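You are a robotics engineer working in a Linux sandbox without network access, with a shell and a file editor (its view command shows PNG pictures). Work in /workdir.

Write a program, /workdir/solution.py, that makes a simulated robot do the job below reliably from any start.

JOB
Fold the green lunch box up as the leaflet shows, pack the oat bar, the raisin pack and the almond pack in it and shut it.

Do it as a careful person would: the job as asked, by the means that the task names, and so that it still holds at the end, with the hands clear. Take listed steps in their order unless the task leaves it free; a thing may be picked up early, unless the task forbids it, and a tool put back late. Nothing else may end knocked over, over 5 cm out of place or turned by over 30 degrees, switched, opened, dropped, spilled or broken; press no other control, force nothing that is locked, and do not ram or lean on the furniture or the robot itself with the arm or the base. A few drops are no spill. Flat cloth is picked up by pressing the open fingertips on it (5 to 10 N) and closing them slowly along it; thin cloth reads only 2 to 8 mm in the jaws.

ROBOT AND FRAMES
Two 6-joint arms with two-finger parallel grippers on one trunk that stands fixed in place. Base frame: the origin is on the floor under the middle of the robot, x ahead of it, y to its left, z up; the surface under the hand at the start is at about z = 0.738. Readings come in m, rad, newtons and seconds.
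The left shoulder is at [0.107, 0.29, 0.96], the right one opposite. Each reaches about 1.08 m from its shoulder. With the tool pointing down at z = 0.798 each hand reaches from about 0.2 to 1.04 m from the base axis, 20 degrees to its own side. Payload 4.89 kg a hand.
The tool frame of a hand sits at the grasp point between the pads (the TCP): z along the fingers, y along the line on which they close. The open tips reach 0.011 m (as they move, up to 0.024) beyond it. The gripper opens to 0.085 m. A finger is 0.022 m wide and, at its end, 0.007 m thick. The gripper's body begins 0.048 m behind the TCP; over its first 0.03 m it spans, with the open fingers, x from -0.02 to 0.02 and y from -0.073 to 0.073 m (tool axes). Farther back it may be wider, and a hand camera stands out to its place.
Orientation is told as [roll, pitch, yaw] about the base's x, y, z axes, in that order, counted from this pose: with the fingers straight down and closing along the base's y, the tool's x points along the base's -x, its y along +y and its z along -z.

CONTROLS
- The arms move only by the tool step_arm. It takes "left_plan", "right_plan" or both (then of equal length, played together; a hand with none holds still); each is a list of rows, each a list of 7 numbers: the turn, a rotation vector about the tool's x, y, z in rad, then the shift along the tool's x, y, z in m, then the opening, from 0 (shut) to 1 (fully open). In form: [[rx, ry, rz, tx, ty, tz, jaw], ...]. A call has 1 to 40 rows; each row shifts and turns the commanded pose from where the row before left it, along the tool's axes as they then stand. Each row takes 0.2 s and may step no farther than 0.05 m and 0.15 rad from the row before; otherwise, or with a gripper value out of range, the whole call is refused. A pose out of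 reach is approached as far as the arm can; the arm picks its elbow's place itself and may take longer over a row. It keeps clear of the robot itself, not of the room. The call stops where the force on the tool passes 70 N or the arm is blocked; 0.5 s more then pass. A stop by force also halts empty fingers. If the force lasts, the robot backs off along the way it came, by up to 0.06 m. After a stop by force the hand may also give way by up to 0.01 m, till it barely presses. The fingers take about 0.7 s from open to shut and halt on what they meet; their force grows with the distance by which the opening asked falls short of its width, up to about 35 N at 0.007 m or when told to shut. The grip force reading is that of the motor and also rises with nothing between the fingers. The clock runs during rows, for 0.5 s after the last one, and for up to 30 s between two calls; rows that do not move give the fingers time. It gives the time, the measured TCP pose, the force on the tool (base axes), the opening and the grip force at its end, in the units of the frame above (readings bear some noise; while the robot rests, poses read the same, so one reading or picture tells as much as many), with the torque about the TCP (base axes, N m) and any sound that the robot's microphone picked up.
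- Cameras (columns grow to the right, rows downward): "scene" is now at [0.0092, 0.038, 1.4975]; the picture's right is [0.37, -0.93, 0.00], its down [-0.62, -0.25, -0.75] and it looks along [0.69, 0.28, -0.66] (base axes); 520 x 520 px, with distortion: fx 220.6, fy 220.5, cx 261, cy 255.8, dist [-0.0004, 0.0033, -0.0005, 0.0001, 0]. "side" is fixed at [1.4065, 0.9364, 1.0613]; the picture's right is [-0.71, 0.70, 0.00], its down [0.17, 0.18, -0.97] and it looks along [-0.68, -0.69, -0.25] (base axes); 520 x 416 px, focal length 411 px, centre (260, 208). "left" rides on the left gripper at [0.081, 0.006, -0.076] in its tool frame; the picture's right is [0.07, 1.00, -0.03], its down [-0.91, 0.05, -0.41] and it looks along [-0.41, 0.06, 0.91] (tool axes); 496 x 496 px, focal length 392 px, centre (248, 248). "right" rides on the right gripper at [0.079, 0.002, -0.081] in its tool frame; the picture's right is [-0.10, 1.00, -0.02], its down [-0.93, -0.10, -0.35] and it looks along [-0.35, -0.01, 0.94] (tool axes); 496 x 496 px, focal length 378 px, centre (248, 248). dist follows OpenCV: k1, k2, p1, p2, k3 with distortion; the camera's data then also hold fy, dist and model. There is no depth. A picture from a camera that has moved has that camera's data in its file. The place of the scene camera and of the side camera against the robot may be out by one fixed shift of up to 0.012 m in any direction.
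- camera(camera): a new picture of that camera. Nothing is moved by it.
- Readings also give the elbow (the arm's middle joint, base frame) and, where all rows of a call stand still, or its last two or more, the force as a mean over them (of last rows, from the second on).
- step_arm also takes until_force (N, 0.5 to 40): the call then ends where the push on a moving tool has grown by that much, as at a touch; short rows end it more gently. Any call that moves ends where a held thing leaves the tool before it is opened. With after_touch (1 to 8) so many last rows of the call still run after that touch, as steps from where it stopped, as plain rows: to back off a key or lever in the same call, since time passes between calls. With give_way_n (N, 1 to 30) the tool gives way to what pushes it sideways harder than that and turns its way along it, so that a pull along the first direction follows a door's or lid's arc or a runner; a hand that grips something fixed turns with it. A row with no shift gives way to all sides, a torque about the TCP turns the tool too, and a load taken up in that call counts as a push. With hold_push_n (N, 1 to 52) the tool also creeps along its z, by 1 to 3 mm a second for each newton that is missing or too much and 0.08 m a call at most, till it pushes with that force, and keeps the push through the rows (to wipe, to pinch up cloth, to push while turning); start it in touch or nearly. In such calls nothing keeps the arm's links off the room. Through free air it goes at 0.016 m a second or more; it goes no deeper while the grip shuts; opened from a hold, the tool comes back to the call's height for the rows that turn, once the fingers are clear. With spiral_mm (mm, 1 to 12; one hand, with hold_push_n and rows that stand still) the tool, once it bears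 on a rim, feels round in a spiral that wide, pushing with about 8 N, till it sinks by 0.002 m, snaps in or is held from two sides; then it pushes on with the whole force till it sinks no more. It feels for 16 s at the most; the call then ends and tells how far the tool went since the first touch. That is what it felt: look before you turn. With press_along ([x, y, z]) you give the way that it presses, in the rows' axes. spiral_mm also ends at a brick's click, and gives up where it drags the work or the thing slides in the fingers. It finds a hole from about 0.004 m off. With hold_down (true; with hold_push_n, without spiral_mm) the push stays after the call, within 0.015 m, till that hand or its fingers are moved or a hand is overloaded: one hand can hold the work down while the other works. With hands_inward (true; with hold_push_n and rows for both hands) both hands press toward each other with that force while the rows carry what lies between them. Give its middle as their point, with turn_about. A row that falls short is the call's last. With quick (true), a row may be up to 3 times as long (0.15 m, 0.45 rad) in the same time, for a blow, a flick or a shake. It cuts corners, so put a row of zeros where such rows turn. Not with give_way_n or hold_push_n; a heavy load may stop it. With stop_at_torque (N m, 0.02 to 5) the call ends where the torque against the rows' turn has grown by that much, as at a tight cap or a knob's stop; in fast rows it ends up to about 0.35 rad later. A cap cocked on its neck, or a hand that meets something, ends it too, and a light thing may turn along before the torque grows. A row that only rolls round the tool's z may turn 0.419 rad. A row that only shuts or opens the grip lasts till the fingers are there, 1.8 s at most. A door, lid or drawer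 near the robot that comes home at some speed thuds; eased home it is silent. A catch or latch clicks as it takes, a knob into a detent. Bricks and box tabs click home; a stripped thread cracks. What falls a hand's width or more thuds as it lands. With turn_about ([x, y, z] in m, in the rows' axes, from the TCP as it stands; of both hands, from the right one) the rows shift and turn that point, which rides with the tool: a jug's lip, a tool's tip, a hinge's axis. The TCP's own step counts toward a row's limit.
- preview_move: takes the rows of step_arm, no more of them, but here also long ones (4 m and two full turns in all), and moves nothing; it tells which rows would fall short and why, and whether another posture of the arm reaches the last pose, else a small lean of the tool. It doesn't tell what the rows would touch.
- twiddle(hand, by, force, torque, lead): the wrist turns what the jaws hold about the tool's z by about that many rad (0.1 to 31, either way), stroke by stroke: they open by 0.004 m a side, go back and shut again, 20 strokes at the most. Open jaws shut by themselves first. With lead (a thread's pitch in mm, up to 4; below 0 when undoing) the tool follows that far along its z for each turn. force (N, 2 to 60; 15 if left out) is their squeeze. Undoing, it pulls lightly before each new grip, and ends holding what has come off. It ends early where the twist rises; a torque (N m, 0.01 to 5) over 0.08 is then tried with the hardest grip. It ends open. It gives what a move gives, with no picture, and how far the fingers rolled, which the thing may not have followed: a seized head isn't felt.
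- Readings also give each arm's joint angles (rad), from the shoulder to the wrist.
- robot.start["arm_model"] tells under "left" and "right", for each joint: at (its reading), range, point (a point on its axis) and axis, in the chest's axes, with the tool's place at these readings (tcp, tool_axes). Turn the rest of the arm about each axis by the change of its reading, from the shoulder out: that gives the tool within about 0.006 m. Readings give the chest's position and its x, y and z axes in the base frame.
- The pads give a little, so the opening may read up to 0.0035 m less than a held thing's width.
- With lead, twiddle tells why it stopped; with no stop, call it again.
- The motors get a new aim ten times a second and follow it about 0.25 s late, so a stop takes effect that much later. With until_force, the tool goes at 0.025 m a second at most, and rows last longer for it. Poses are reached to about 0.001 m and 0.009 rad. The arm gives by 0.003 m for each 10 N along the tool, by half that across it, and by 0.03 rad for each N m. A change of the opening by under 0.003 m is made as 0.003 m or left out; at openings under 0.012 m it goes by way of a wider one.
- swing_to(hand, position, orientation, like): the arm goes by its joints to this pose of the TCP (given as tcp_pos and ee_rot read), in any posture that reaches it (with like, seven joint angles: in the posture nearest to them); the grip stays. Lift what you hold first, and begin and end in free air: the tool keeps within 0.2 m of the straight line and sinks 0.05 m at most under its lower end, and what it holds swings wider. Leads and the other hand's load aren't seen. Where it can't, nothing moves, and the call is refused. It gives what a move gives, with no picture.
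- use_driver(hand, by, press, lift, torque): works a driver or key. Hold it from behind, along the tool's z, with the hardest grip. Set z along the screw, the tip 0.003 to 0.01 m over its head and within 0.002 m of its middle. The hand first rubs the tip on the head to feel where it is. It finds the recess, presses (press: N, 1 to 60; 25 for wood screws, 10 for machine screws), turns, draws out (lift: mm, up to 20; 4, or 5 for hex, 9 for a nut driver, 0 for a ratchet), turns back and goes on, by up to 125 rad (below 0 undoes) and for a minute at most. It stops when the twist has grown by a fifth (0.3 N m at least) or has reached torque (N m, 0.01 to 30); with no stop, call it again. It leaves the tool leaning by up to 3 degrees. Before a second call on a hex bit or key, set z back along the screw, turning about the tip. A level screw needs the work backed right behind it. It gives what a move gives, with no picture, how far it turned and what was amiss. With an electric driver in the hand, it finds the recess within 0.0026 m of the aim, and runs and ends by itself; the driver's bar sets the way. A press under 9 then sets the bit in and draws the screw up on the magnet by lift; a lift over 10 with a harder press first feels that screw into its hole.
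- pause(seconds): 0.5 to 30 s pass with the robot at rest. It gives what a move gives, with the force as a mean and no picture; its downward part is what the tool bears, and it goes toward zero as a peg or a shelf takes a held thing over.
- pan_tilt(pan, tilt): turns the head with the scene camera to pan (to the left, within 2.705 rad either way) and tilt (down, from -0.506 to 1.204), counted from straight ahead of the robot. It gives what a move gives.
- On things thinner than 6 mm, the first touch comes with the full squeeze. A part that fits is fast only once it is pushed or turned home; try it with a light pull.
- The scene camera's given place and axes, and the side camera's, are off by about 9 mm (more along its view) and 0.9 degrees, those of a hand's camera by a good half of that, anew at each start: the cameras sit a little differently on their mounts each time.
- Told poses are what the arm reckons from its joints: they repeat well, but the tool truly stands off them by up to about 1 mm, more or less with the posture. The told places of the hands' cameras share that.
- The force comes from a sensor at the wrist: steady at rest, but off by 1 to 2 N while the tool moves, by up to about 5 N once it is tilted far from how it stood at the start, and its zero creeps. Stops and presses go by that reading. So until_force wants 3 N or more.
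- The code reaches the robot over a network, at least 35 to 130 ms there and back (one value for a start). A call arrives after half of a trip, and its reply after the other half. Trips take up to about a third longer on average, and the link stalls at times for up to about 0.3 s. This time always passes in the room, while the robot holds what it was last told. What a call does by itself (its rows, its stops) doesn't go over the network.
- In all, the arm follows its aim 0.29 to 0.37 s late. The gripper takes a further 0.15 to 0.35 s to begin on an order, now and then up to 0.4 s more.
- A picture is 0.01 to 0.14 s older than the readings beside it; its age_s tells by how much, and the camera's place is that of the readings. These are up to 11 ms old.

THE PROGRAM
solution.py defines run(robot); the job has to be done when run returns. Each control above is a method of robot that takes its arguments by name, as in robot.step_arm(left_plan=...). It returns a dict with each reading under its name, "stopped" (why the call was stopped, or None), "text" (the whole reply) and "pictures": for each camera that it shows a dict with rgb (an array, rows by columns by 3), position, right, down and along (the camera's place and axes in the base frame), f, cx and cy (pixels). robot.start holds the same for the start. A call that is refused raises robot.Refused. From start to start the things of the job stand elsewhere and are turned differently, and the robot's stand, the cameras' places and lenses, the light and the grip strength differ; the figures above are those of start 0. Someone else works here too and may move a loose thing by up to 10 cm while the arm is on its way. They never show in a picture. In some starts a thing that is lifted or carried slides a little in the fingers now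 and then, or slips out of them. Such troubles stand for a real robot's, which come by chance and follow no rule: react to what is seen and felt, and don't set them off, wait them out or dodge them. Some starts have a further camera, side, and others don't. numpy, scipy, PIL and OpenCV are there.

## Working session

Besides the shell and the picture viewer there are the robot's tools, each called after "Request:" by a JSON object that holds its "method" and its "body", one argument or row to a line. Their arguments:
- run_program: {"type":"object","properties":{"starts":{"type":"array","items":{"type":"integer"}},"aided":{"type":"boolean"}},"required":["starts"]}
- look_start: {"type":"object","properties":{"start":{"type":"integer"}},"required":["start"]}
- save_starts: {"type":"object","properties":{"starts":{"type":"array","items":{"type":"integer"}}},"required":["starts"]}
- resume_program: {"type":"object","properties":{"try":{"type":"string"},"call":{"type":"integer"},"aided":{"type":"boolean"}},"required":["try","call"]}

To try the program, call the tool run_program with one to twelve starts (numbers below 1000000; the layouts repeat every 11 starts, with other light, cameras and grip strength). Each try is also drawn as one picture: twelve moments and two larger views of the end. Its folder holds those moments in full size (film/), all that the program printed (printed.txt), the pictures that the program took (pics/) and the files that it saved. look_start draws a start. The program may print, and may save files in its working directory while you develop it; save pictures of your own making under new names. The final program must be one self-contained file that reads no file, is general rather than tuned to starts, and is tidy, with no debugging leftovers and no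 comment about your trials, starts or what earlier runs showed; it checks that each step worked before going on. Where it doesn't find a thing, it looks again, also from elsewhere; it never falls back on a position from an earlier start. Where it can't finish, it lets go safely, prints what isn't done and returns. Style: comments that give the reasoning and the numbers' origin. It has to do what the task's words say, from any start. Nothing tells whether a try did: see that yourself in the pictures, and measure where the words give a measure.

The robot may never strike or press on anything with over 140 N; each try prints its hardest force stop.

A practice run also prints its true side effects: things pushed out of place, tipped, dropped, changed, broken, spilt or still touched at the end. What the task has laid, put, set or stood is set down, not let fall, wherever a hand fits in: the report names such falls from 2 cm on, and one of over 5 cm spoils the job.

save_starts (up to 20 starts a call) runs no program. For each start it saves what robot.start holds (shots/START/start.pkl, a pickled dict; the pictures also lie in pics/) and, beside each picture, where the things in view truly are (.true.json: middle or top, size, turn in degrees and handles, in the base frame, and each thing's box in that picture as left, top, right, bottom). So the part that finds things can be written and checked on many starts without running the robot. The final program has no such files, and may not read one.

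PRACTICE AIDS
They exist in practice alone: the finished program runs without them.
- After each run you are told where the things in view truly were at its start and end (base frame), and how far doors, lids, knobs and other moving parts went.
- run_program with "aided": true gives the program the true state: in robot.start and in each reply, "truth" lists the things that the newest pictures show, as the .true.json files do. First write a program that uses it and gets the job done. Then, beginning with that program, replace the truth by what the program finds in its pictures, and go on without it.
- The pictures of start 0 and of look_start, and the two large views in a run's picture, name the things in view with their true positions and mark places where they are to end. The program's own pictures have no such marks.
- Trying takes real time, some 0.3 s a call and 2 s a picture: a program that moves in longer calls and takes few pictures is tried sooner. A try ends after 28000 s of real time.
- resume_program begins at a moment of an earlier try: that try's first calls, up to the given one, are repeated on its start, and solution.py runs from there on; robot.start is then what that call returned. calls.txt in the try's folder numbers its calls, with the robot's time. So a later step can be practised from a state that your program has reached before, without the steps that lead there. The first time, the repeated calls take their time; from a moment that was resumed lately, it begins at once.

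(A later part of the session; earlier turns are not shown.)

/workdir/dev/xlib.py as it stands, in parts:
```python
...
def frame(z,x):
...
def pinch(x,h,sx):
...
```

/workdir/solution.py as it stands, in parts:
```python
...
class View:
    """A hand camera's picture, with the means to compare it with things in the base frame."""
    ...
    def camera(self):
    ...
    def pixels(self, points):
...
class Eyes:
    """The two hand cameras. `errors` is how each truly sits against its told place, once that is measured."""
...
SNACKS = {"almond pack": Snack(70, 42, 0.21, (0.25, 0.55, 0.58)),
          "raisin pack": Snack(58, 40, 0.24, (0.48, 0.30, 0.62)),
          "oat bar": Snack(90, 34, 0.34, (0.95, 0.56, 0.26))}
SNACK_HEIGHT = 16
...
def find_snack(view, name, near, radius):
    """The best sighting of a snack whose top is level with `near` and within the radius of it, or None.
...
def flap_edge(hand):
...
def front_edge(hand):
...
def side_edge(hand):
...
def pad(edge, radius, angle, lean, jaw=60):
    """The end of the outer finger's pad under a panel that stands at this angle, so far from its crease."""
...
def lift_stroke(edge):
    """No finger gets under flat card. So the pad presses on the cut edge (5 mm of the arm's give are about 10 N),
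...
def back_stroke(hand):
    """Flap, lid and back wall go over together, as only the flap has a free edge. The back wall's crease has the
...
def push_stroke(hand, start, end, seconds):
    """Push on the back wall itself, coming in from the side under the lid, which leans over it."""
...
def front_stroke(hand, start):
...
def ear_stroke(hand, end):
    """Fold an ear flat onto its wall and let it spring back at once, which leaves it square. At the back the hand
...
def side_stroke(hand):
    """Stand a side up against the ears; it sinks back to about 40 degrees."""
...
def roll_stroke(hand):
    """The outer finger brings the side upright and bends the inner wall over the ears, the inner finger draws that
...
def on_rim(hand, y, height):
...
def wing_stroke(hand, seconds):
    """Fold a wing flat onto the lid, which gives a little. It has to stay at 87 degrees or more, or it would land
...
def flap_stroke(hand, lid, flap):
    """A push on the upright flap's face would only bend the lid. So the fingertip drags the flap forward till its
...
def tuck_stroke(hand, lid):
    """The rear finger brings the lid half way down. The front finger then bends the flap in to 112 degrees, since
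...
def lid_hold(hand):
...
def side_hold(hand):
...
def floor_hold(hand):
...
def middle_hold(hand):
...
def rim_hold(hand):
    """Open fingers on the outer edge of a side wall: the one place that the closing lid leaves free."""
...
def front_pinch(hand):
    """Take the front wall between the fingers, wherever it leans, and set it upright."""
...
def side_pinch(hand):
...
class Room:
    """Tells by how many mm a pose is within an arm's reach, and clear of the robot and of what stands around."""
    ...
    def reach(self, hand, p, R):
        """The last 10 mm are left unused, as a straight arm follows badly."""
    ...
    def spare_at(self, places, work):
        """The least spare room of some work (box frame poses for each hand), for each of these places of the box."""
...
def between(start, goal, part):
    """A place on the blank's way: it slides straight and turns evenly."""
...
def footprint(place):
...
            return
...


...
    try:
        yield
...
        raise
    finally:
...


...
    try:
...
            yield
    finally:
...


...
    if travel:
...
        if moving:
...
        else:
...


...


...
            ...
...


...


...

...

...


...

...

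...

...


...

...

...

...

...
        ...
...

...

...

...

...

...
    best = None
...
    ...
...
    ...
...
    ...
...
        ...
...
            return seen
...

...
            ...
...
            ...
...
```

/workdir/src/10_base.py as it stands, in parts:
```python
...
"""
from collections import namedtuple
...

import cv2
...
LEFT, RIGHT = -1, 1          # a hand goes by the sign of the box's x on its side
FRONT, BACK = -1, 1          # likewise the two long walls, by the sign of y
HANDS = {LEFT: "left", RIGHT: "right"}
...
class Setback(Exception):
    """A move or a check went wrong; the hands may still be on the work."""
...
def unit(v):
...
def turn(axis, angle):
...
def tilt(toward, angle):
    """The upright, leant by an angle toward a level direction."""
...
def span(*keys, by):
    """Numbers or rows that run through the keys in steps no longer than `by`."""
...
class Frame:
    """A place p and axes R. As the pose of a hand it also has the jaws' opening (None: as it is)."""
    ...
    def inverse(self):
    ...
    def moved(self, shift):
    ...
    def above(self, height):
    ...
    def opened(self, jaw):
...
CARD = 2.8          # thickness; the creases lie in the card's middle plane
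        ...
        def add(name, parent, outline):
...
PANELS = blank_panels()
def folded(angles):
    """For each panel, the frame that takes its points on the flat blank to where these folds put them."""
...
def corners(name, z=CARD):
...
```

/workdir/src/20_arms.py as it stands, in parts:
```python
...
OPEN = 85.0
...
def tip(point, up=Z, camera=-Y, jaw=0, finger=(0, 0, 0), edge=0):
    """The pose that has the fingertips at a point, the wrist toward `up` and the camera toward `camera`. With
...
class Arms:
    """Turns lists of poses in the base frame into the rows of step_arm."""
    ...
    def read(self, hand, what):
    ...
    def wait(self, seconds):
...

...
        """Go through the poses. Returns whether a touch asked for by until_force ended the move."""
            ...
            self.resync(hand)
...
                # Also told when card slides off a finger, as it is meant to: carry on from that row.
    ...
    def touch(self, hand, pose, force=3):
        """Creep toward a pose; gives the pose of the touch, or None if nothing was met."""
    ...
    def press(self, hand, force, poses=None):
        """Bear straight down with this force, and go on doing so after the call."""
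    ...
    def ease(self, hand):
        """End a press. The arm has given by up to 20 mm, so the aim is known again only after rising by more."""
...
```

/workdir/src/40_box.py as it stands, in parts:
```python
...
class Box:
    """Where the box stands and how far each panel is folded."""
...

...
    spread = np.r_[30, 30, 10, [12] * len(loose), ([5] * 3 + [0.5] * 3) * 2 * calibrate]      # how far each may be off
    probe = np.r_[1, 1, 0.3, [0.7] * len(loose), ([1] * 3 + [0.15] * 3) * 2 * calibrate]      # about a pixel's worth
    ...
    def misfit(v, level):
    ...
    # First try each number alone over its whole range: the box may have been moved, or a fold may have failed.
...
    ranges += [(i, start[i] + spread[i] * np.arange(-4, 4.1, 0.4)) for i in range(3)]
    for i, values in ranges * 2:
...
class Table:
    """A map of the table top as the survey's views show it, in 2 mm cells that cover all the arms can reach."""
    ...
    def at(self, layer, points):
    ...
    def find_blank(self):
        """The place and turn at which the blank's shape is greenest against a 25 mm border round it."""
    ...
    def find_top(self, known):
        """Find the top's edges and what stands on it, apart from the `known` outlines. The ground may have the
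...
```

```bash
cd /workdir && cat > src/70_bench.py <<'E'
# ---------------------------------------------------------------- moving about and looking

DOWN = np.diag([-1.0, 1, -1])          # fingers down, camera toward the robot
LEVEL = 370                            # the hands cross the table this high, above all that stands on it


def heading(pose):
    return Frame(R=pose.R @ DOWN).yaw


class Bench:
    """The robot at its table, and what it knows of the things there."""

    def __init__(self, robot):
        self.arms = Arms(robot)
        self.eyes, self.room = Eyes(robot, self.arms), Room(robot.start)
        self.height = 738          # the task's figure, good to 10 mm, till the blank has been touched
        self.box, self.snacks = None, {}

    def within_reach(self, hand, pose):
        inward = unit((self.room.shoulders[hand] - pose.p) * [1, 1, 0])
        while self.room.reach(hand, pose.p, pose.R) < 5:
            pose = pose.moved(5 * inward)
        return pose

    def travel(self, hand, pose):
        """Go up, across and down to a pose. The wrist can't turn all round, so it goes by the mean heading."""
        start = self.arms.aim[hand]
        way = [end.above(self.height + LEVEL) for end in (start, pose)]
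        if abs(heading(start) - heading(pose)) > 120:
            way.insert(1, Frame((way[0].p + way[1].p) / 2, turn(Z, (heading(start) + heading(pose)) / 2) @ DOWN))
        # The hand follows late and so cuts corners: each corner is given twice.
        self.arms.move(hand, [self.within_reach(hand, corner) for corner in way for _ in range(2)] + [pose] * 2, step=45)

    def rest(self, hand):
        pose = Frame([420, -350 * hand, self.height + LEVEL], DOWN, OPEN)
        if np.linalg.norm(self.arms.aim[hand].p - pose.p) > 20:
            self.travel(hand, pose)

    def shoot(self, hand, shots):
        """Take pictures, each given by the eye, the target and the side of the hand that the camera is on."""
        self.rest(-hand)
        views = []
        for shot in shots:
            self.travel(hand, self.within_reach(hand, self.eyes.pose(hand, *shot)))
            views.append(self.eyes.view(hand))
        return views

    def survey(self):
        """Views of the whole table from 540 mm up, some 120 mm apart, so that the wood looks alike in neighbours."""
        views = []
        for hand in HANDS:
            shots = [((x, -hand * y, self.height + 540), (x + ahead, -hand * y * outward, self.height), -X)
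                     for x, y, ahead, outward in [(400, 70, 120, 1), (480, 160, 120, 1), (390, 240, 120, 1),
                                                  (470, 330, 120, 1), (590, 300, 230, 1.4), (660, 200, 230, 1.4),
                                                  (600, 100, 230, 1.4)]]
            views += self.shoot(hand, shots)
        self.rest(RIGHT)
        return views

    def look(self, expected=None, loose=(), calibrate=False):
        """Measure the box from four sides. `expected` has the angles that the last step should have left."""
        place, views = self.box.place, []
        for hand in HANDS:
            shots = [(place([190 * hand, y, 400]), place([0, 40, 30]), place.R @ [hand, y / 150 - 0.8, 0])
                     for y in (130, -170)]
            if calibrate:          # a camera's shift and its tilt can be told apart only from other distances and turns
                shots += [(place([60 * hand, 0, 540]), place([0, 60, 0]), -X),
                          (place([110 * hand, -40, 260]), place([110 * hand, 20, 0]), -X)]
            views += self.shoot(hand, shots)
        self.rest(RIGHT)
        box, quality = fit_box(views, self.box, loose, expected, calibrate)
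        if quality < 0.75:
            raise Setback("the box isn't where or how it should be")
        self.box = box

    def arrive(self, hand, pose):
        """Travel to a pose at the box, and see on the way that nobody has moved the box since the last look."""
        pose = self.box.place @ pose
        self.travel(hand, pose.back(100).opened(OPEN))
        box, _ = fit_box([self.eyes.view(hand)], self.box)
        shift = self.box.place.inverse() @ box.place
        if np.linalg.norm(shift.p) > 8 or abs(shift.yaw) > 4:
            raise Setback("the box has been moved")
        self.arms.move(hand, [pose.back(60)] * 3 + [pose], step=20)


E
cat > src/80_fold.py <<'E'
# ---------------------------------------------------------------- folding

def slide_blank(bench, goal):
    """Drag the blank under open fingertips. It creeps back by a sixth of the way, so it goes in stages."""
    arms = bench.arms
    for _ in range(12):
        place = bench.box.place
        rest = place.inverse() @ goal
        way = np.linalg.norm(rest.p) + 2.6 * abs(rest.yaw)          # a degree moves the blank's middle parts by 2.6 mm
        if way < 20:
            return
        stage = [between(place, goal, part) for part in np.linspace(0, min(1.1, 170 / way), 10)]
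        grip = tip(CARD * Z, camera=-stage[5].R[0], jaw=OPEN)
        hand = max(HANDS, key=lambda hand: bench.room.spare_at(stage, {hand: [grip]}).min())
        bench.rest(-hand)
        with suppress(Setback):
            bench.arrive(hand, grip.back(10))
            grip = grip.back(-8)          # the arm gives 0.5 mm a newton, and the drag wants 12 N or more
            arms.move(hand, [place @ grip], step=5)
            arms.move(hand, [step @ grip for step in stage] + [stage[-1] @ grip] * 2)
        eyes = [stage[-1]([0, 60, 480]) + [x, -hand * y, 0] for x, y in ((-200, 120), (-120, -60))]
        views = bench.shoot(hand, [(eye, stage[-1]([0, 60, 0]), -X) for eye in eyes])
        bench.box, _ = max((fit_box(views, Box(guess)) for guess in (stage[0], stage[-2])), key=lambda fit: fit[1])
    raise Setback("the blank doesn't slide to its place")


@contextmanager
def other_hand_works(bench, hand):
    """However the work ends, this hand leaves the box before the holding hand does."""
    try:
        yield
    except Setback:
        bench.arms.move(hand, [bench.arms.aim[hand].back(70)], step=10)
        raise
    finally:
        bench.rest(hand)


@contextmanager
def holding(bench, hand, hold):
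    """Press the box on the table. The arm gives sideways too as it presses, which would use up some of the
    friction, so the hand is then shifted (1 mm for 5 N) till only the preload is left of that force."""
    arms, place = bench.arms, bench.box.place
    bench.arrive(hand, hold.pose.back(12))
    arms.move(hand, [place @ hold.pose], step=6)
    try:
        arms.press(hand, hold.force)
        sideways = arms.read(hand, "force") * [1, 1, 0] + place.R @ hold.preload
        arms.press(hand, hold.force, [arms.aim[hand].moved(sideways / 5)] * 3)
        with other_hand_works(bench, -hand):
            yield
    finally:
        arms.ease(hand)
        arms.move(hand, [arms.aim[hand].back(90)])


@contextmanager
def pinching(bench, hand, pinch):
    arms = bench.arms
    bench.arrive(hand, pinch[0])
    try:
        arms.move(hand, [bench.box.place @ pose for pose in pinch])
        with other_hand_works(bench, -hand):
            yield
    finally:
        arms.move(hand, [arms.aim[hand].opened(28)] * 4 + [arms.aim[hand].opened(28).back(90)])


def play(bench, hand, stroke, travel=True):
    """Do a stroke at the box as it was last seen."""
    if travel:
        bench.travel(hand, bench.box.place @ stroke[0])
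    for moving, part in groupby(stroke, lambda item: isinstance(item, Frame)):
        if moving:
            bench.arms.move(hand, [bench.box.place @ pose for pose in part])
        else:
            bench.arms.wait(sum(part))


def lift(bench, hand, edge):
    """The finger has to slide along the very table, or it would ride over the edge: so it feels for the table."""
    arms, place = bench.arms, bench.box.place
    beside = place @ pad(edge, edge.length + 8, 0, 5)
    bench.travel(hand, beside.moved(8 * Z))
    touched = arms.touch(hand, beside.moved(-6 * Z))
    if not touched:
        raise Setback("no table beside the card")
    down = (touched.p[2] - beside.p[2] - 1.3) * Z
    stroke = [pose.moved(down) for pose in lift_stroke(edge)]
    arms.move(hand, [beside.moved(down)] + [place @ stroke[0]] * 3, step=3)
    play(bench, hand, stroke, travel=False)


def step(bench, what, action, expected, done=None):
    """Act and look till the step is done: by default, till no panel is over 12 degrees short of its angle."""
    for attempt in range(5):
        if done() if done else all(bench.box.angles[name] > angle - 12 for name, angle in expected.items()):
            return
        if attempt < 4:
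            try:
                action(attempt)
            except Setback as setback:
                print(f"{what}: {setback}")
            bench.look(expected, [name for name, angle in bench.box.angles.items() if angle])
    raise Setback(f"could not {what}")


def handier(bench, work):
    return max(HANDS, key=lambda hand: bench.room.spare_at([bench.box.place], work(hand))[0])


def edge_height(bench, panel):
    """How high the underside of a panel's free edge stands over the table."""
    return folded(bench.box.angles)[panel](corners(panel, 0))[:, 2].max()


def fold_long_walls(bench):
    back, front = ("wall", BACK), ("wall", FRONT)

    def lift_flap(_):
        hand = handier(bench, back_work)
        with holding(bench, -hand, lid_hold(-hand)):
            lift(bench, hand, flap_edge(hand))

    def bend_back(_):
        hand = handier(bench, back_work)
        with holding(bench, -hand, side_hold(-hand)):
            play(bench, hand, back_stroke(hand))

    def push_back(attempt):
        hand = handier(bench, push_work)
        with holding(bench, -hand, side_hold(-hand)):
            play(bench, hand, push_stroke(hand, min(60, bench.box.angles[back] - 5), 156, 30 + 30 * attempt))

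    def lift_front(_):
        hand = handier(bench, front_work)
        with holding(bench, -hand, floor_hold(-hand)):
            lift(bench, hand, front_edge(hand))

    def bend_front(_):
        hand = handier(bench, front_work)
        with holding(bench, -hand, floor_hold(-hand)):
            play(bench, hand, front_stroke(hand, np.clip(bench.box.angles[front] - 8, 18, 50)))

    step(bench, "lift the flap", lift_flap, {"flap": 25}, lambda: edge_height(bench, "flap") > 14)
    step(bench, "bend the back wall up", bend_back, {back: 70, "lid": 8}, lambda: bench.box.angles[back] > 50)
    step(bench, "set the back wall upright", push_back, {back: 90})
    step(bench, "lift the front wall", lift_front, {front: 28}, lambda: edge_height(bench, front) > 16)
    step(bench, "set the front wall upright", bend_front, {front: 86})


def fold_ears(bench):
    for hand in HANDS:
        ears = {("ear", hand, end): 90 for end in (BACK, FRONT)}

        def open_ears():          # from 70 degrees on, the side wall pushes an ear the rest of the way
            return [ear for ear in ears if bench.box.angles[ear] < 70]

        def bend(_):
            with pinching(bench, -hand, front_pinch(-hand)):
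                for _, _, end in open_ears():
                    play(bench, hand, ear_stroke(hand, end))

        step(bench, f"fold the {HANDS[hand]} ears in", bend, ears, lambda: not open_ears())


def raise_sides(bench):
    for hand in HANDS:
        outer, rim, inner = ((part, hand) for part in ("outer", "rim", "inner"))

        def lift_side(_):
            with holding(bench, -hand, middle_hold(-hand)):
                lift(bench, hand, side_edge(hand))

        def bend(_):
            with holding(bench, -hand, middle_hold(-hand)):
                play(bench, hand, side_stroke(hand))

        step(bench, f"lift the {HANDS[hand]} side", lift_side, {rim: 7, inner: 17}, lambda: edge_height(bench, inner) > 14)
        step(bench, f"raise the {HANDS[hand]} side", bend, {outer: 45}, lambda: bench.box.angles[outer] > 30)


def roll_sides(bench):
    arms = bench.arms
    first = handier(bench, lambda hand: {hand: push_stroke(hand, 55, 96, 0)})
    for hand in (first, -first):
        def roll(_):
            with pinching(bench, -hand, front_pinch(-hand)):
                if hand == first:
                    play(bench, hand, push_stroke(hand, 55, 96, 0))
                clicks = arms.clicks
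                play(bench, hand, roll_stroke(hand) + [on_rim(hand, -10, 90)] * 3 + [on_rim(hand, -10, 66)])
                for height in (55, 52, 48, 44, 40):
                    if arms.clicks < clicks + 2:
                        arms.move(hand, [bench.box.place @ on_rim(hand, -10, height)], step=3)

        step(bench, f"roll the {HANDS[hand]} side in", roll, {(part, hand): 90 for part in ("outer", "rim", "inner")})


def fold_lid(bench):
    for hand in HANDS:
        def bend_wing(attempt):
            with pinching(bench, -hand, side_pinch(-hand)):
                play(bench, hand, wing_stroke(hand, 1 + 8 * attempt))

        wing = ("wing", hand)
        step(bench, f"fold the {HANDS[hand]} wing", bend_wing, {wing: 92}, lambda: bench.box.angles[wing] > 87)

    def bend_flap(_):
        hand = handier(bench, lid_work)
        with pinching(bench, -hand, side_pinch(-hand)):
            play(bench, hand, flap_stroke(hand, bench.box.angles["lid"], bench.box.angles["flap"]))

    step(bench, "fold the flap", bend_flap, {"flap": 62})


def shut_lid(bench):
    def tuck(_):
        hand = handier(bench, lid_work)
        with holding(bench, -hand, rim_hold(-hand)):
            play(bench, hand, tuck_stroke(hand, bench.box.angles["lid"]))
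            bench.arms.move(hand, [bench.arms.aim[hand].moved(-5 * Z)] * 3, step=2)

    step(bench, "shut the lid", tuck, {"lid": 90, "flap": 90}, lambda: bench.box.angles["lid"] > 86)


E
python3 - <<'E'
import re
p='/workdir/src/10_base.py'; s=open(p).read()
s=s.replace("from collections import namedtuple\n","from collections import namedtuple\nfrom contextlib import contextmanager, suppress\nfrom itertools import groupby\n"); open(p,'w').write(s)
p='/workdir/src/40_box.py'; s=open(p).read()
s=s.replace('''def fit_box(views, box, loose=(), doubtful=(), calibrate=False):
    """Move and fold the model till its outline matches the views. `loose` panels may have moved a little, and
    `doubtful` ones may stand at any angle. With `calibrate`, the cameras' seats on the hands are fitted too.
    Gives the box and how well it matches (1 at best)."""
    loose, errors = list(loose), views[0].errors
    start = np.r_[box.place.p[:2], box.place.yaw, [box.angles[name] for name in loose], [0] * 12 * calibrate]
''','''def fit_box(views, box, loose=(), expected=None, calibrate=False):
    """Move and fold the model till its outline matches the views. `loose` panels may have moved a little; those in
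    `expected` should have these angles now, but may stand at any. With `calibrate`, the cameras' seats on the
    hands are fitted too. Gives the box and how well it matches (1 at best)."""
    expected, errors = expected or {}, views[0].errors
    loose = [name for name in PANELS if name in loose or name in expected]
    before, start = (np.r_[box.place.p[:2], box.place.yaw, [angles[name] for name in loose], [0] * 12 * calibrate]
                     for angles in (box.angles, {**box.angles, **expected}))
''')
s=s.replace('''    v = start.copy()
    ranges = [(3 + loose.index(name), np.arange(0, 121, 8)) for name in doubtful]
''','''    v = min(start, before, key=lambda trial: misfit(trial, 8)).copy()
    ranges = [(3 + loose.index(name), np.arange(0, 121, 8)) for name in expected]
''')
open(p,'w').write(s)
E
cat > src/85_snacks.py <<'E'
# ---------------------------------------------------------------- handling the snacks

def snack_outline(name, sighting):
    half = np.array([SNACKS[name].length, SNACKS[name].width, 0]) * sighting.scale / 2
    return sighting.place(half * [(1, 1, 0), (1, -1, 0), (-1, -1, 0), (-1, 1, 0)])


def spot_snack(bench, name, views):
    """The best sighting of a snack on the table, anywhere in these views."""
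    best = None
    for view in views:
        eye, along = view.camera.p, view.camera.R[:, 2]
        sighting = find_snack(view, name, eye + along * (bench.height + SNACK_HEIGHT - eye[2]) / along[2], 380)
        if sighting and (not best or sighting.score > best.score):
            best = sighting
        if best and best.score > 0.9:
            break
    return best


def sight_snack(bench, name):
    """Look at a snack where it was last seen, else from higher up, else over the whole table."""
    near = bench.snacks[name].place.p
    hand = min(HANDS, key=lambda hand: np.linalg.norm(near - bench.room.shoulders[hand]))
    inward = (bench.room.shoulders[hand] - near) * [1, 1, 0]
    for distance in (300, 450):
        eye = near + distance * tilt(inward, np.interp(np.linalg.norm(inward), [700, 1050], [10, 40]))
        sighting = find_snack(bench.shoot(hand, [(eye, near, inward)])[0], name, near, distance / 2)
        if sighting:
            break
    sighting = sighting or spot_snack(bench, name, bench.survey())
    if not sighting:
        raise Setback(f"the {name} is lost")
    bench.snacks[name] = sighting


def grip_on(lean):
    """The hand on a snack, in the snack's frame: across it, 9 mm down its sides, and leaning toward its -x."""
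    return tip(-9 * Z, tilt(-X, lean), -X, 40).opened(None)


def ways_round(place):
    """The snack's frame either way round, as far as the wrist (175 degrees from the arm's plane) can follow."""
    return [way for way in (place, place @ Frame(R=turn(Z, 180))) if abs(way.yaw) < 125]


def pick(bench, name, hand, place, lean):
    """Take hold of a snack; gives its frame."""
    arms, grip = bench.arms, grip_on(lean).opened(OPEN)
    bench.rest(-hand)
    bench.travel(hand, place @ grip.back(70))
    sighting = find_snack(bench.eyes.view(hand), name, place.p, 40)
    if not sighting:
        raise Setback(f"the {name} has been moved")
    seen = min(ways_round(sighting.place), key=lambda way: abs((place.inverse() @ way).yaw))
    if abs((place.inverse() @ seen).yaw) > 15:
        raise Setback(f"the {name} has been turned")
    width = SNACKS[name].width * sighting.scale
    grip = seen @ grip.opened(width + 26)
    arms.move(hand, [grip.back(30)] * 2)
    if arms.touch(hand, grip, 5):
        raise Setback(f"the fingers met something over the {name}")
    arms.move(hand, [grip.opened(width + 6)])
    for jaw in span(width + 2, width - 10, by=3):
        arms.move(hand, [grip.opened(jaw)] * 2)
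        if arms.read(hand, "grasp_force") > 6:
            return seen
    raise Setback(f"the fingers shut without the {name}")


def set_down(bench, hand, pose):
    """Lower the snack till it bears on something, and let it go."""
    arms = bench.arms
    arms.touch(hand, pose.moved(-4 * Z))
    pose = arms.aim[hand].opened(arms.width(hand) + 12)
    arms.move(hand, [pose] * 3 + [pose.back(30)], step=10)


def slide_way(start, goal, height):
    return [between(start, goal, part).moved(height * Z) for part in np.linspace(0, 1, 8)]


def free_spots(bench, name, outlines):
    """Places on the table for a snack, and the room that each has to spare against these outlines and all else."""
    table = bench.room.table
    spots = np.array([(x, y, bench.height + SNACK_HEIGHT) for x in range(330, 960, 15) for y in range(-600, 601, 15)])
    others = [snack_outline(other, sighting) for other, sighting in bench.snacks.items() if other != name]
    spare = [table.at(table.to_edge, spots) - 50, table.at(table.distances(others), spots) - 70,
             table.at(table.distances(outlines), spots) - 65]
    return spots, np.min(spare, 0)


def clear_snacks(bench, outlines, margin):
    """Set those snacks aside that lie within the margin of these outlines."""
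    table = bench.room.table
    distances = table.distances(outlines)
    for name in SNACKS:
        for attempt in range(5):
            if table.at(distances, snack_outline(name, bench.snacks[name])).min() > margin:
                break
            if attempt == 4:
                raise Setback(f"the {name} stays in the way")
            spots, spare = free_spots(bench, name, outlines)
            place, grip = min(ways_round(bench.snacks[name].place), key=lambda way: abs(way.yaw)), grip_on(0)
            goals = [Frame(spot) for spot in spots]
            merits = {hand: np.minimum(spare, bench.room.spare_at(goals, {hand: [grip]}) - 30).clip(None, 35)
                      + min(0, bench.room.spare_at([place], {hand: [grip]})[0] - 10)
                      - 0.03 * np.linalg.norm(spots - place.p, axis=1) for hand in HANDS}
            hand = max(HANDS, key=lambda hand: merits[hand].max())
            goal = goals[np.argmax(merits[hand])]
            try:
                place = pick(bench, name, hand, place, 0)
                bench.arms.move(hand, [step @ grip for step in slide_way(place, goal, 28)], step=20, carrying=True)
                set_down(bench, hand, goal @ grip)
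            except Setback as setback:
                print(f"set the {name} aside: {setback}")
            bench.snacks[name] = bench.snacks[name]._replace(place=Frame([*bench.arms.aim[hand].p[:2], place.p[2]]))
            sight_snack(bench, name)


E
python3 - <<'E'
p='/workdir/src/20_arms.py'; s=open(p).read()
s=s.replace("def move(self, hand, poses, step=30, **options):","def move(self, hand, poses, step=30, carrying=False, **options):")
s=s.replace('if "held thing left" in text and repeats < 6:','if "held thing left" in text and not carrying and repeats < 6:')
open(p,'w').write(s)
E
cat > src/90_run.py <<'E'
# ---------------------------------------------------------------- the job

def take_stock(bench):
    """Find the blank, the table's height and extent, and the snacks."""
    views = bench.survey()
    blank = Table(views, bench.height).find_blank()
    if not blank:
        raise Setback("the blank is nowhere to be seen")
    probe = tip([*blank.place.p[:2], bench.height + CARD], camera=-X, jaw=OPEN)
    hand = max(HANDS, key=lambda hand: bench.room.reach(hand, probe.p, probe.R))
    bench.travel(hand, probe.back(30))
    touched = bench.arms.touch(hand, probe.back(-30))
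    if not touched:
        raise Setback("the table isn't at its height")
    bench.height += touched.p[2] - probe.p[2]
    bench.room.table = table = Table(views, bench.height)
    blank = table.find_blank()
    nearest = sorted(views, key=lambda view: np.linalg.norm(view.pixels(blank.place([0, 60, 0])) - view.K[:2, 2]))
    bench.box, _ = fit_box(nearest[:3], blank)
    for name in SNACKS:
        bench.snacks[name] = spot_snack(bench, name, views)
        if not bench.snacks[name]:
            raise Setback(f"the {name} is nowhere to be seen")
    table.find_top(footprint(bench.box.place) + [snack_outline(*snack) for snack in bench.snacks.items()])


def lay_out(bench):
    start = bench.box.place
    goal = choose_place(bench.room, start)
    clear_snacks(bench, [panel for part in np.linspace(0, 1, 25) for panel in footprint(between(start, goal, part))], 18)
    slide_blank(bench, goal)
    bench.look(calibrate=True)
    clear_snacks(bench, footprint(bench.box.place), 35)


STEPS = [("look over the table", take_stock), ("lay the blank out", lay_out),
         ("fold the front and back wall up", fold_long_walls), ("fold the ears in", fold_ears),
         ("raise the side walls", raise_sides), ("roll the inner walls in", roll_sides),
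         ("fold the lid's wings and flap", fold_lid), ("shut the lid", shut_lid)]


def run(robot):
    bench = Bench(robot)
    for number, (_, work) in enumerate(STEPS):
        try:
            work(bench)
        except (Setback, robot.Refused) as reason:
            print(f"Giving up, as {reason}. Not done: {', '.join(what for what, _ in STEPS[number:])}.")
            break
    for hand in HANDS:
        bench.rest(hand)
E
cat > dev/hook.py <<'E'


# ======== dev hook
import pickle, time, sys, traceback, builtins
np.set_printoptions(precision=1, suppress=True, linewidth=200)
OPT = dict(truth=False, upto=99, state=None, verbose=False)
def log(*a): open('log.txt', 'a').write(' '.join(str(x) for x in a) + '\n')
def print(*a): log('!!', *a)
def tname(n):
    if isinstance(n, str): return {'lid': 'lid', 'flap': 'tuck flap'}[n]
    if n[0] == 'wall': return ('front', 'back')[n[1] > 0] + ' wall'
    return HANDS[n[1]] + ' ' + (('front', 'back')[n[2] > 0] + ' ear' if n[0] == 'ear' else dict(outer='outer wall', rim='wall top', inner='inner wall', wing='lid wing')[n[0]])
def short(n): return ''.join(w[0] for w in tname(n).split())
class Spy:
    def __init__(s, robot):
        s.rb, s.T, s.n, s.fresh, s.t = robot, {}, 0, set(), 0; s.Refused = robot.Refused; s.start = robot.start; s.note(robot.start)
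    def note(s, r):
        t = r.get('truth'); t = t['things'] if isinstance(t, dict) else t
        for x in t or []: s.T[x['name']] = x; s.fresh.add(x['name'])
        s.t = r.get('time', s.t)
    def __getattr__(s, k):
        def call(**kw):
            r = getattr(s.rb, k)(**kw); s.n += 1; s.note(r)
            ex = [l[:110] for l in r['text'].split('\n') if ('heard' in l or 'out of reach' in l or 'stopped' in l and 'until_force' not in kw and ('held thing' not in l or OPT['verbose']))]
            if ex: log('   >>', s.n, ex)
            return r
        return call
DUMP = []
_vi = View.__init__
def vi(s, p, hand, tool, errors):
    _vi(s, p, hand, tool, errors); s.raw = ({**{k: v for k, v in p.items() if k != 'rgb'}, 'png': cv2.imencode('.png', np.array(p['rgb']))[1]}, hand, (tool.p, tool.R))
View.__init__ = vi
def true_box(z):
    b = SPY.T.get('green lunch box')
    return b and Box(Frame([1000 * b['centre'][0], 1000 * b['centre'][1], z], turn(Z, b['yaw'])), {n: SPY.T.get('green lunch box ' + tname(n), {}).get('now', 0) if n != 'floor' else 0 for n in PANELS})
def flatbox(b): return b and (b.place.p, b.place.yaw, b.angles)
_fit = fit_box
def fit_box(views, box, loose=(), expected=None, calibrate=False):
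    t0 = time.process_time(); er = {h: (e.p, e.R) for h, e in views[0].errors.items()}
    b, q = _fit(views, box, loose, expected, calibrate); t = true_box(b.place.p[2])
    DUMP.append(dict(n=SPY.n, views=[v.raw for v in views], box=flatbox(box), loose=loose, expected=expected, calibrate=calibrate, errors=er, true=flatbox(t), got=flatbox(b), q=q))
    d = (t or box).place.inverse() @ b.place; m = box.place.inverse() @ b.place
    if len(views) > 3 or np.linalg.norm(d.p) > 6 or OPT['verbose']:
        ang = ' '.join(f"{short(n)}={b.angles[n]:.0f}" + (f"/{t.angles[n]:.0f}" if t else '') for n in PANELS if n != 'floor' and len(views) > 3 and (n in (expected or {}) or abs(b.angles[n] - (t or box).angles[n]) > 5 or abs(b.angles[n] - box.angles[n]) > 6))
        log(f"{SPY.n} fit{len(views)} q{q:.2f} mv {m.p[0]:.0f},{m.p[1]:.0f},{m.yaw:.0f}" + (f" err {d.p[0]:.0f},{d.p[1]:.0f},{d.yaw:.0f}" if t else ''), ang)
    if OPT['truth'] and t and len(views) > 3:
        b = Box(b.place, {n: t.angles[n] if (n in loose or n in (expected or {})) else b.angles[n] for n in PANELS})
    return b, q
_choose = choose_place
def choose_place(room, start):
    g = _choose(room, start); log('place', g.p, round(g.yaw), [[int(room.spare_at([g], w(h))[0]) for h in HANDS] for w in (side_work, back_work, push_work, front_work, lid_work)], SPY.T.get('green lunch box', {}).get('foot_top_z')); return g
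_top = Table.find_top
def top(s, known):
    pickle.dump(dict(views=[v.raw for v in s.views], height=s.plane.p[2], known=known, box=flatbox(BENCH.box), start={k: SPY.start[k] for k in ('chest position', 'arm_model')}), open('survey.pkl', 'wb')); _top(s, known)
Table.find_top = top
_bi = Bench.__init__
def bi(s, robot):
    global BENCH; BENCH = s; _bi(s, robot)
Bench.__init__ = bi
_run = run
def run(robot):
    global SPY; SPY = Spy(robot); del STEPS[OPT['upto']:]; t0 = time.time()
    try: _run(SPY)
    except Exception: log(traceback.format_exc()[-900:])
    finally: pickle.dump(DUMP, open('fits.pkl', 'wb')); log('end', SPY.n, 'calls', SPY.t, 's; real', int(time.time() - t0), 'cpu', int(time.process_time()))
E
cat > dev/mk.sh <<'E'
#!/bin/bash
# no args: final program. Otherwise: with the dev hook and these options, e.g. mk.sh "truth=True,upto=3" [extra files]
cat /workdir/src/*.py > /workdir/solution.py
if [ $# -gt 0 ]; then cat /workdir/dev/hook.py >> /workdir/solution.py; echo "OPT.update($1)" >> /workdir/solution.py; shift; [ $# -gt 0 ] && cat "$@" >> /workdir/solution.py; fi
python3 -m py_compile /workdir/solution.py
E
cat > dev/lg.sh <<'E'
#!/bin/bash
# logs of the last run_program call (optionally only these starts)
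N=$(ls /workdir/runs | sort -V | tail -1 | cut -d_ -f1)
if [ $# -gt 0 ]; then L=""; for s in "$@"; do L="$L /workdir/runs/${N}_start$s"; done; else L=$(ls -d /workdir/runs/${N}_* | sort -V); fi
for R in $L; do echo "== $(basename $R)"; cat $R/log.txt; done
E
dev/mk.sh "truth=True"
```

```text
(no output)
```

Request:
{"method": "run_program", "body": {
  "starts": [1],
  "aided": true
}}

```text
start 1: the program ran to its end; ended at 327 s after 170 calls; force stops 0; side effects: none; picture: runs/037_start1/film.png
truly, at the start (base frame, m): green lunch box middle [0.736, 0.367, 0.738], turned -155.0 degrees; oat bar middle [0.895, 0.695, 0.744], turned 116.0 degrees; green lunch box inside top [0.737, 0.363, 0.739], turned -155.0 degrees; raisin pack middle [0.98, 0.481, 0.745], turned -92.0 degrees; almond pack middle [0.448, 0.119, 0.744], turned 104.0 degrees; green lunch box right inner wall middle [0.572, 0.292, 0.738], turned to -0.0 degrees (shut 90.0, open 0.0); green lunch box right wall top middle [0.6, 0.304, 0.738], turned to -0.0 degrees (shut 90.0, open 0.0); green lunch box right back ear middle [0.668, 0.248, 0.738], turned to -0.0 degrees (shut 90.0, open 0.0); green lunch box right lid wing middle [0.713, 0.178, 0.738], turned to 0.0 degrees (shut 90.0, open 0.0); green lunch box right outer wall middle [0.628, 0.317, 0.738], turned to 0.0 degrees (shut 90.0, open 0.0); green lunch box right front ear middle [0.601, 0.393, 0.738], turned to 0.0 degrees (shut 90.0, open 0.0); green lunch box front wall middle [0.702, 0.44, 0.738], turned to -0.0 degrees (shut 90.0, open 0.0); green lunch box lid middle [0.803, 0.22, 0.738], turned to 0.0 degrees (shut 90.0, open 0.0)
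truly, at the end (base frame, m): green lunch box middle [0.527, 0.014, 0.738], turned -98.0 degrees; oat bar middle [0.895, 0.695, 0.744], turned 116.0 degrees; green lunch box inside top [0.531, 0.013, 0.739], turned -98.0 degrees; raisin pack middle [0.98, 0.481, 0.745], turned -92.0 degrees; almond pack middle [0.333, 0.014, 0.744], turned 180.0 degrees; green lunch box left inner wall middle [0.551, 0.192, 0.738], turned to -0.0 degrees (shut 90.0, open 0.0); green lunch box right inner wall middle [0.503, -0.164, 0.738], turned to -0.0 degrees (shut 90.0, open 0.0); green lunch box left front ear middle [0.462, 0.135, 0.738], turned to 0.1 degrees (shut 90.0, open 0.0); green lunch box left wall top middle [0.547, 0.162, 0.738], turned to -0.0 degrees (shut 90.0, open 0.0); green lunch box right wall top middle [0.507, -0.134, 0.738], turned to -0.0 degrees (shut 90.0, open 0.0); green lunch box left outer wall middle [0.543, 0.131, 0.738], turned to 0.2 degrees (shut 90.0, open 0.0)
truly, parts that move: green lunch box right inner wall turns from 90 (shut) to 0 (open) degrees: -0 at the start, -0 to -0 on the way, -0 at the end; green lunch box right wall top turns from 90 (shut) to 0 (open) degrees: -0 at the start, -0 to -0 on the way, -0 at the end; green lunch box right back ear turns from 90 (shut) to 0 (open) degrees: -0 at the start, -0 to 0.1 on the way, 0.1 at the end; green lunch box right lid wing turns from 90 (shut) to 0 (open) degrees: 0 at the start, 0 to 0.1 on the way, 0.1 at the end; green lunch box right outer wall turns from 90 (shut) to 0 (open) degrees: 0 at the start, 0 to 0.2 on the way, 0.1 at the end; green lunch box right front ear turns from 90 (shut) to 0 (open) degrees: 0 at the start, 0 to 0.1 on the way, 0.1 at the end; green lunch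 box front wall turns from 90 (shut) to 0 (open) degrees: -0 at the start, -0 to 0.1 on the way, 0.1 at the end; green lunch box lid turns from 90 (shut) to 0 (open) degrees: 0 at the start, 0 to 0 on the way, 0 at the end
```

```bash
cd /workdir && dev/lg.sh
```

```text
== 037_start1
place [530.   15.  736.3] -90 [[80, 103], [41, 28], [63, 52], [251, 276], [186, 170]] [0.736, 0.739]
!! Giving up, as the blank doesn't slide to its place. Not done: lay the blank out, fold the front and back wall up, fold the ears in, raise the side walls, roll the inner walls in, fold the lid's wings and flap, shut the lid.
end 170 calls 327.1 s; real 254 cpu 22
```

```bash
cd /workdir && python3 - <<'E'
import pickle,numpy as np
np.set_printoptions(precision=0,suppress=True)
for d in pickle.load(open('runs/037_start1/fits.pkl','rb')): print(d['n'],len(d['views']),d['got'][0][:2],round(d['got'][1],1),d['true'][0][:2],round(d['true'][1]),round(d['q'],2))
E
sed -n '44,72p' runs/037_start1/calls.txt | cut -c1-150
```

```text
36 3 [734. 370.] -155.4 [736. 367.] -155 0.98
51 1 [735. 371.] -155.6 [736. 367.] -155 0.99
59 2 [681. 292.] -142.6 [683. 288.] -143 0.98
59 2 [681. 292.] -142.6 [683. 288.] -143 0.98
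61 1 [682. 292.] -142.6 [683. 288.] -143 0.99
69 2 [629. 212.] -130.7 [631. 208.] -131 0.99
69 2 [629. 212.] -130.8 [631. 208.] -131 0.99
71 1 [630. 212.] -130.4 [631. 208.] -131 0.99
79 2 [579. 132.] -118.6 [581. 129.] -118 0.98
79 2 [579. 132.] -118.6 [581. 129.] -118 0.98
81 1 [580. 132.] -118.3 [581. 129.] -118 0.99
89 2 [537.  56.] -105.6 [540.  52.] -106 0.98
89 2 [537.  56.] -105.5 [540.  52.] -106 0.98
91 1 [538.  56.] -105.2 [540.  52.] -106 0.99
99 2 [527.  22.] -98.7 [529.  19.] -99 0.98
99 2 [527.  22.] -98.7 [529.  19.] -99 0.98
101 1 [527.  22.] -98.7 [529.  19.] -99 0.99
109 2 [526.  21.] -98.4 [528.  17.] -98 0.98
109 2 [526.  21.] -98.4 [528.  17.] -98 0.98
111 1 [526.  21.] -98.1 [528.  17.] -98 0.99
119 2 [525.  19.] -98.1 [527.  16.] -98 0.98
119 2 [525.  19.] -98.1 [527.  16.] -98 0.98
121 1 [525.  19.] -97.9 [527.  16.] -98 0.99
129 2 [525.  19.] -98.1 [527.  15.] -98 0.98
129 2 [525.  19.] -98.1 [527.  15.] -98 0.98
131 1 [526.  19.] -97.8 [527.  15.] -98 0.99
139 2 [525.  18.] -98.0 [527.  15.] -98 0.99
139 2 [525.  18.] -98.0 [527.  15.] -98 0.99
141 1 [525.  18.] -97.7 [527.  15.] -98 0.99
149 2 [525.  17.] -97.9 [527.  14.] -98 0.98
149 2 [525.  17.] -97.9 [527.  14.] -98 0.98
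151 1 [525.  17.] -97.7 [527.  14.] -98 0.99
159 2 [524.  17.] -97.8 [527.  14.] -98 0.98
159 2 [524.  17.] -97.8 [527.  14.] -98 0.98
161 1 [525.  17.] -97.5 [527.  14.] -98 0.99
169 2 [525.  17.] -97.8 [527.  14.] -98 0.99
169 2 [525.  17.] -97.8 [527.  14.] -98 0.99
44 84.8 s step_arm
45 88.7 s step_arm
46 92.6 s step_arm
47 94.8 s step_arm
48 99.9 s step_arm
49 100.0 s camera
50 106.1 s step_arm
51 106.2 s camera
52 108.9 s step_arm
53 110.4 s step_arm
54 113.5 s step_arm
55 114.5 s step_arm
56 118.0 s step_arm
57 118.1 s camera
58 120.6 s step_arm
59 120.6 s camera
60 124.6 s step_arm
61 124.7 s camera
62 127.4 s step_arm
63 128.9 s step_arm
64 132.0 s step_arm
65 133.1 s step_arm
66 136.6 s step_arm
67 136.7 s camera
68 139.2 s step_arm
69 139.2 s camera
70 143.2 s step_arm
71 143.2 s camera
72 146.0 s step_arm
```

```bash
cd /workdir && python3 - <<'E'
p='/workdir/src/80_fold.py'; s=open(p).read()
a=s.index('def slide_blank'); b=s.index('@contextmanager')
s=s[:a]+'''def slide_blank(bench, goal):
    """Drag the blank under open fingertips. It lags by a fifth of the way, so it goes in stages. It turns with the
    fingers only while it slides, by a degree in 8 mm at best: so they add small circles where the way is too short."""
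    arms = bench.arms
    for attempt in range(12):
        place = bench.box.place
        rest = place.inverse() @ goal
        way, swing = np.linalg.norm(rest.p), abs(rest.yaw)
        if way + 4 * swing < 20 + 3 * attempt:
            return
        share = 1.15 / np.ceil((way + 4 * swing) / 190)
        stage = [between(place, goal, part) for part in np.linspace(0, share, 36)]
        phases = np.linspace(0, 360 * np.ceil(max(0, 8 * swing - way) * share / 63), 36)
        grip = tip(CARD * Z, camera=-stage[18].R[0], jaw=OPEN)
        hand = max(HANDS, key=lambda hand: bench.room.spare_at(stage, {hand: [grip]}).min())
        bench.rest(-hand)
        with suppress(Setback):
            bench.arrive(hand, grip.back(10))
            grip = grip.back(-8)          # the arm gives 0.5 mm a newton, and the drag wants 12 N or more
            arms.move(hand, [place @ grip], step=5)
            arms.move(hand, [(step @ grip).moved(10 * (turn(Z, phase) @ X - X)) for step, phase in zip(stage, phases)])
        eyes = [stage[-1]([0, 60, 480]) + [x, -hand * y, 0] for x, y in ((-200, 120), (-120, -60))]
        views = bench.shoot(hand, [(eye, stage[-1]([0, 60, 0]), -X) for eye in eyes])
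        bench.box, _ = max((fit_box(views, Box(guess)) for guess in (place, stage[29])), key=lambda fit: fit[1])
    raise Setback("the blank doesn't slide to its place")


'''+s[b:]
open(p,'w').write(s)
E
dev/mk.sh "truth=True"
```

```text
(no output)
```

Request:
{"method": "run_program", "body": {
  "starts": [1],
  "aided": true
}}

```text
start 1: the program ran to its end; ended at 1483 s after 530 calls; force stops 0; side effects: none; picture: runs/038_start1/film.png
truly, at the start (base frame, m): green lunch box middle [0.736, 0.367, 0.738], turned -155.0 degrees; oat bar middle [0.895, 0.695, 0.744], turned 116.0 degrees; green lunch box inside top [0.737, 0.363, 0.739], turned -155.0 degrees; raisin pack middle [0.98, 0.481, 0.745], turned -92.0 degrees; almond pack middle [0.448, 0.119, 0.744], turned 104.0 degrees; green lunch box right inner wall middle [0.572, 0.292, 0.738], turned to -0.0 degrees (shut 90.0, open 0.0); green lunch box right wall top middle [0.6, 0.304, 0.738], turned to -0.0 degrees (shut 90.0, open 0.0); green lunch box right back ear middle [0.668, 0.248, 0.738], turned to -0.0 degrees (shut 90.0, open 0.0); green lunch box right lid wing middle [0.713, 0.178, 0.738], turned to 0.0 degrees (shut 90.0, open 0.0); green lunch box right outer wall middle [0.628, 0.317, 0.738], turned to 0.0 degrees (shut 90.0, open 0.0); green lunch box right front ear middle [0.601, 0.393, 0.738], turned to 0.0 degrees (shut 90.0, open 0.0); green lunch box front wall middle [0.702, 0.44, 0.738], turned to -0.0 degrees (shut 90.0, open 0.0); green lunch box lid middle [0.803, 0.22, 0.738], turned to 0.0 degrees (shut 90.0, open 0.0)
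truly, at the end (base frame, m): green lunch box middle [0.525, 0.037, 0.738], turned -92.0 degrees; oat bar middle [0.895, 0.695, 0.744], turned 116.0 degrees; green lunch box inside top [0.529, 0.037, 0.739], turned -92.0 degrees; raisin pack middle [0.98, 0.481, 0.745], turned -92.0 degrees; almond pack middle [0.332, 0.031, 0.744], turned 180.0 degrees; green lunch box left wall top middle [0.528, 0.125, 0.793], turned to 80.5 degrees (shut 90.0, open 0.0); green lunch box left front ear middle [0.497, 0.126, 0.764], turned to 89.5 degrees (shut 90.0, open 0.0); green lunch box left outer wall middle [0.528, 0.128, 0.765], turned to 89.6 degrees (shut 90.0, open 0.0); green lunch box left lid wing middle [0.528, 0.115, 0.771], turned to 95.6 degrees (shut 90.0, open 0.0); green lunch box left inner wall middle [0.528, 0.121, 0.767], turned to 98.6 degrees (shut 90.0, open 0.0); green lunch box left back ear middle [0.558, 0.124, 0.763], turned to 89.5 degrees (shut 90.0, open 0.0); green lunch box right wall top middle [0.522, -0.05, 0.793], turned to 81.0 degrees (shut 90.0, open 0.0)
truly, parts that move: green lunch box right inner wall turns from 90 (shut) to 0 (open) degrees: -0 at the start, -0 to 103.8 on the way, 98.2 at the end; green lunch box right wall top turns from 90 (shut) to 0 (open) degrees: -0 at the start, -0 to 81.2 on the way, 81 at the end; green lunch box right back ear turns from 90 (shut) to 0 (open) degrees: -0 at the start, -24.1 to 140.8 on the way, 89.5 at the end; green lunch box right lid wing turns from 90 (shut) to 0 (open) degrees: 0 at the start, 0 to 172 on the way, 95.2 at the end; green lunch box right outer wall turns from 90 (shut) to 0 (open) degrees: 0 at the start, 0 to 90.4 on the way, 89.6 at the end; green lunch box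 right front ear turns from 90 (shut) to 0 (open) degrees: 0 at the start, -12.3 to 140.9 on the way, 89.5 at the end; green lunch box front wall turns from 90 (shut) to 0 (open) degrees: -0 at the start, -0 to 140.7 on the way, 89.1 at the end; green lunch box lid turns from 90 (shut) to 0 (open) degrees: 0 at the start, -6.3 to 90.6 on the way, 90.6 at the end
```

```bash
cd /workdir && dev/lg.sh
```

```text
== 038_start1
place [530.   30.  736.6] -90 [[69, 115], [48, 20], [68, 47], [239, 284], [193, 161]] [0.736, 0.739]
117 fit8 q0.98 mv 4,3,0 err 0,0,-0 
141 fit4 q0.98 mv 0,0,-0 err 1,1,-0 tf=3/4
165 fit4 q0.98 mv 0,-0,-0 err 0,0,-0 tf=24/26
190 fit4 q0.98 mv -0,-1,0 err -0,1,-0 bw=68/70 l=6/4
213 fit4 q0.96 mv 0,-1,-0 err 0,1,0 bw=85/88 lbe=0/-11 rbe=0/-11
236 fit4 q0.96 mv -1,-1,0 err 1,0,-0 fw=22/23 lbe=0/-11 rbe=0/-11
259 fit4 q0.94 mv -1,-0,1 err -0,1,-0 fw=84/84 lbe=0/-11 rbe=0/-11
282 fit4 q0.95 mv 1,1,-0 err -0,1,-0 bw=64/70 l=14/4 lfe=90/90 lbe=93/87 rbe=0/-11
304 fit4 q0.95 mv -1,1,-0 err 0,0,-0 rfe=93/90 rbe=90/88
328 fit4 q0.95 mv 0,-1,0 err -0,1,-0 lwt=4/7 liw=17/15
350 fit4 q0.95 mv 0,0,-0 err -0,1,-0 lbe=93/87 low=36/38
373 fit4 q0.95 mv 0,0,0 err 0,1,-0 lbe=94/87 rwt=6/7 riw=18/16
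394 fit4 q0.94 mv 0,-0,-0 err 0,0,-0 lfe=96/90 lbe=93/87 row=36/37
   >> 407 ['heard: click, click']
420 fit4 q0.88 mv 1,0,0 err 0,0,-0 fw=91/90 bw=89/88 tf=10/25 low=90/90 lwt=89/81 liw=90/98
422 fit1 q0.97 mv 1,6,0 err 1,6,-0 
   >> 430 ['heard: click, click']
442 fit4 q0.93 mv -0,1,-0 err -0,1,-0 row=90/90 rwt=90/81 riw=90/98
463 fit4 q0.93 mv -1,-0,-0 err 0,1,-0 l=-4/-1 llw=97/96
483 fit4 q0.92 mv -1,-0,0 err 0,1,-0 l=-7/-1 rlw=98/95
504 fit4 q0.91 mv -1,-1,0 err 0,1,-0 tf=66/65
530 fit4 q0.85 mv -1,0,-0 err 0,1,-0 l=90/91 tf=90/89
end 530 calls 1483.0 s; real 1438 cpu 47
```

```bash
cd /workdir; python3 - <<'E'
import pickle,numpy as np,cv2
D=pickle.load(open('runs/038_start1/fits.pkl','rb')); R=[]
for d in D:
    if d['n'] in(304,483,530): R.append(np.hstack([cv2.imdecode(v[0]['png'],1)[...,::-1][60:440,40:456] for v in d['views']]))
cv2.imwrite('/tmp/o.png',np.vstack(R))
E
sed -n '305,328p' runs/038_start1/calls.txt | cut -c1-30 | tr '\n' ';'; cat runs/038_start1/printed.txt; nproc; ps aux --sort=-%cpu | head -4 | cut -c1-150
```

```text
305 857.0 s step_arm;306 857.0 s camera;307 859.6 s step_arm;308 860.9 s step_arm;309 862.8 s step_arm;310 864.0 s step_arm;311 868.0 s step_arm;312 870.0 s step_arm;313 872.3 s step_arm;314 877.6 s step_arm;315 882.2 s step_arm;316 883.5 s step_arm;317 885.0 s step_arm;318 889.2 s step_arm;319 894.4 s step_arm;320 894.5 s camera;321 898.0 s step_arm;322 898.0 s camera;323 900.8 s step_arm;324 905.2 s step_arm;325 905.3 s camera;326 909.0 s step_arm;327 909.1 s camera;328 912.0 s step_arm;2
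USER       PID %CPU %MEM    VSZ   RSS TTY      STAT START   TIME COMMAND
root      5492  0.2  0.0      0     0 ?        I    12:05   0:00 [kdamond.0]
root         1  0.1  0.3  64768 12856 ?        S<Ll 07:36   0:31 /process_api --firecracker-init --addr 0.0.0.0:2024 --max-ws-buffer-size 32768 --bloc
```

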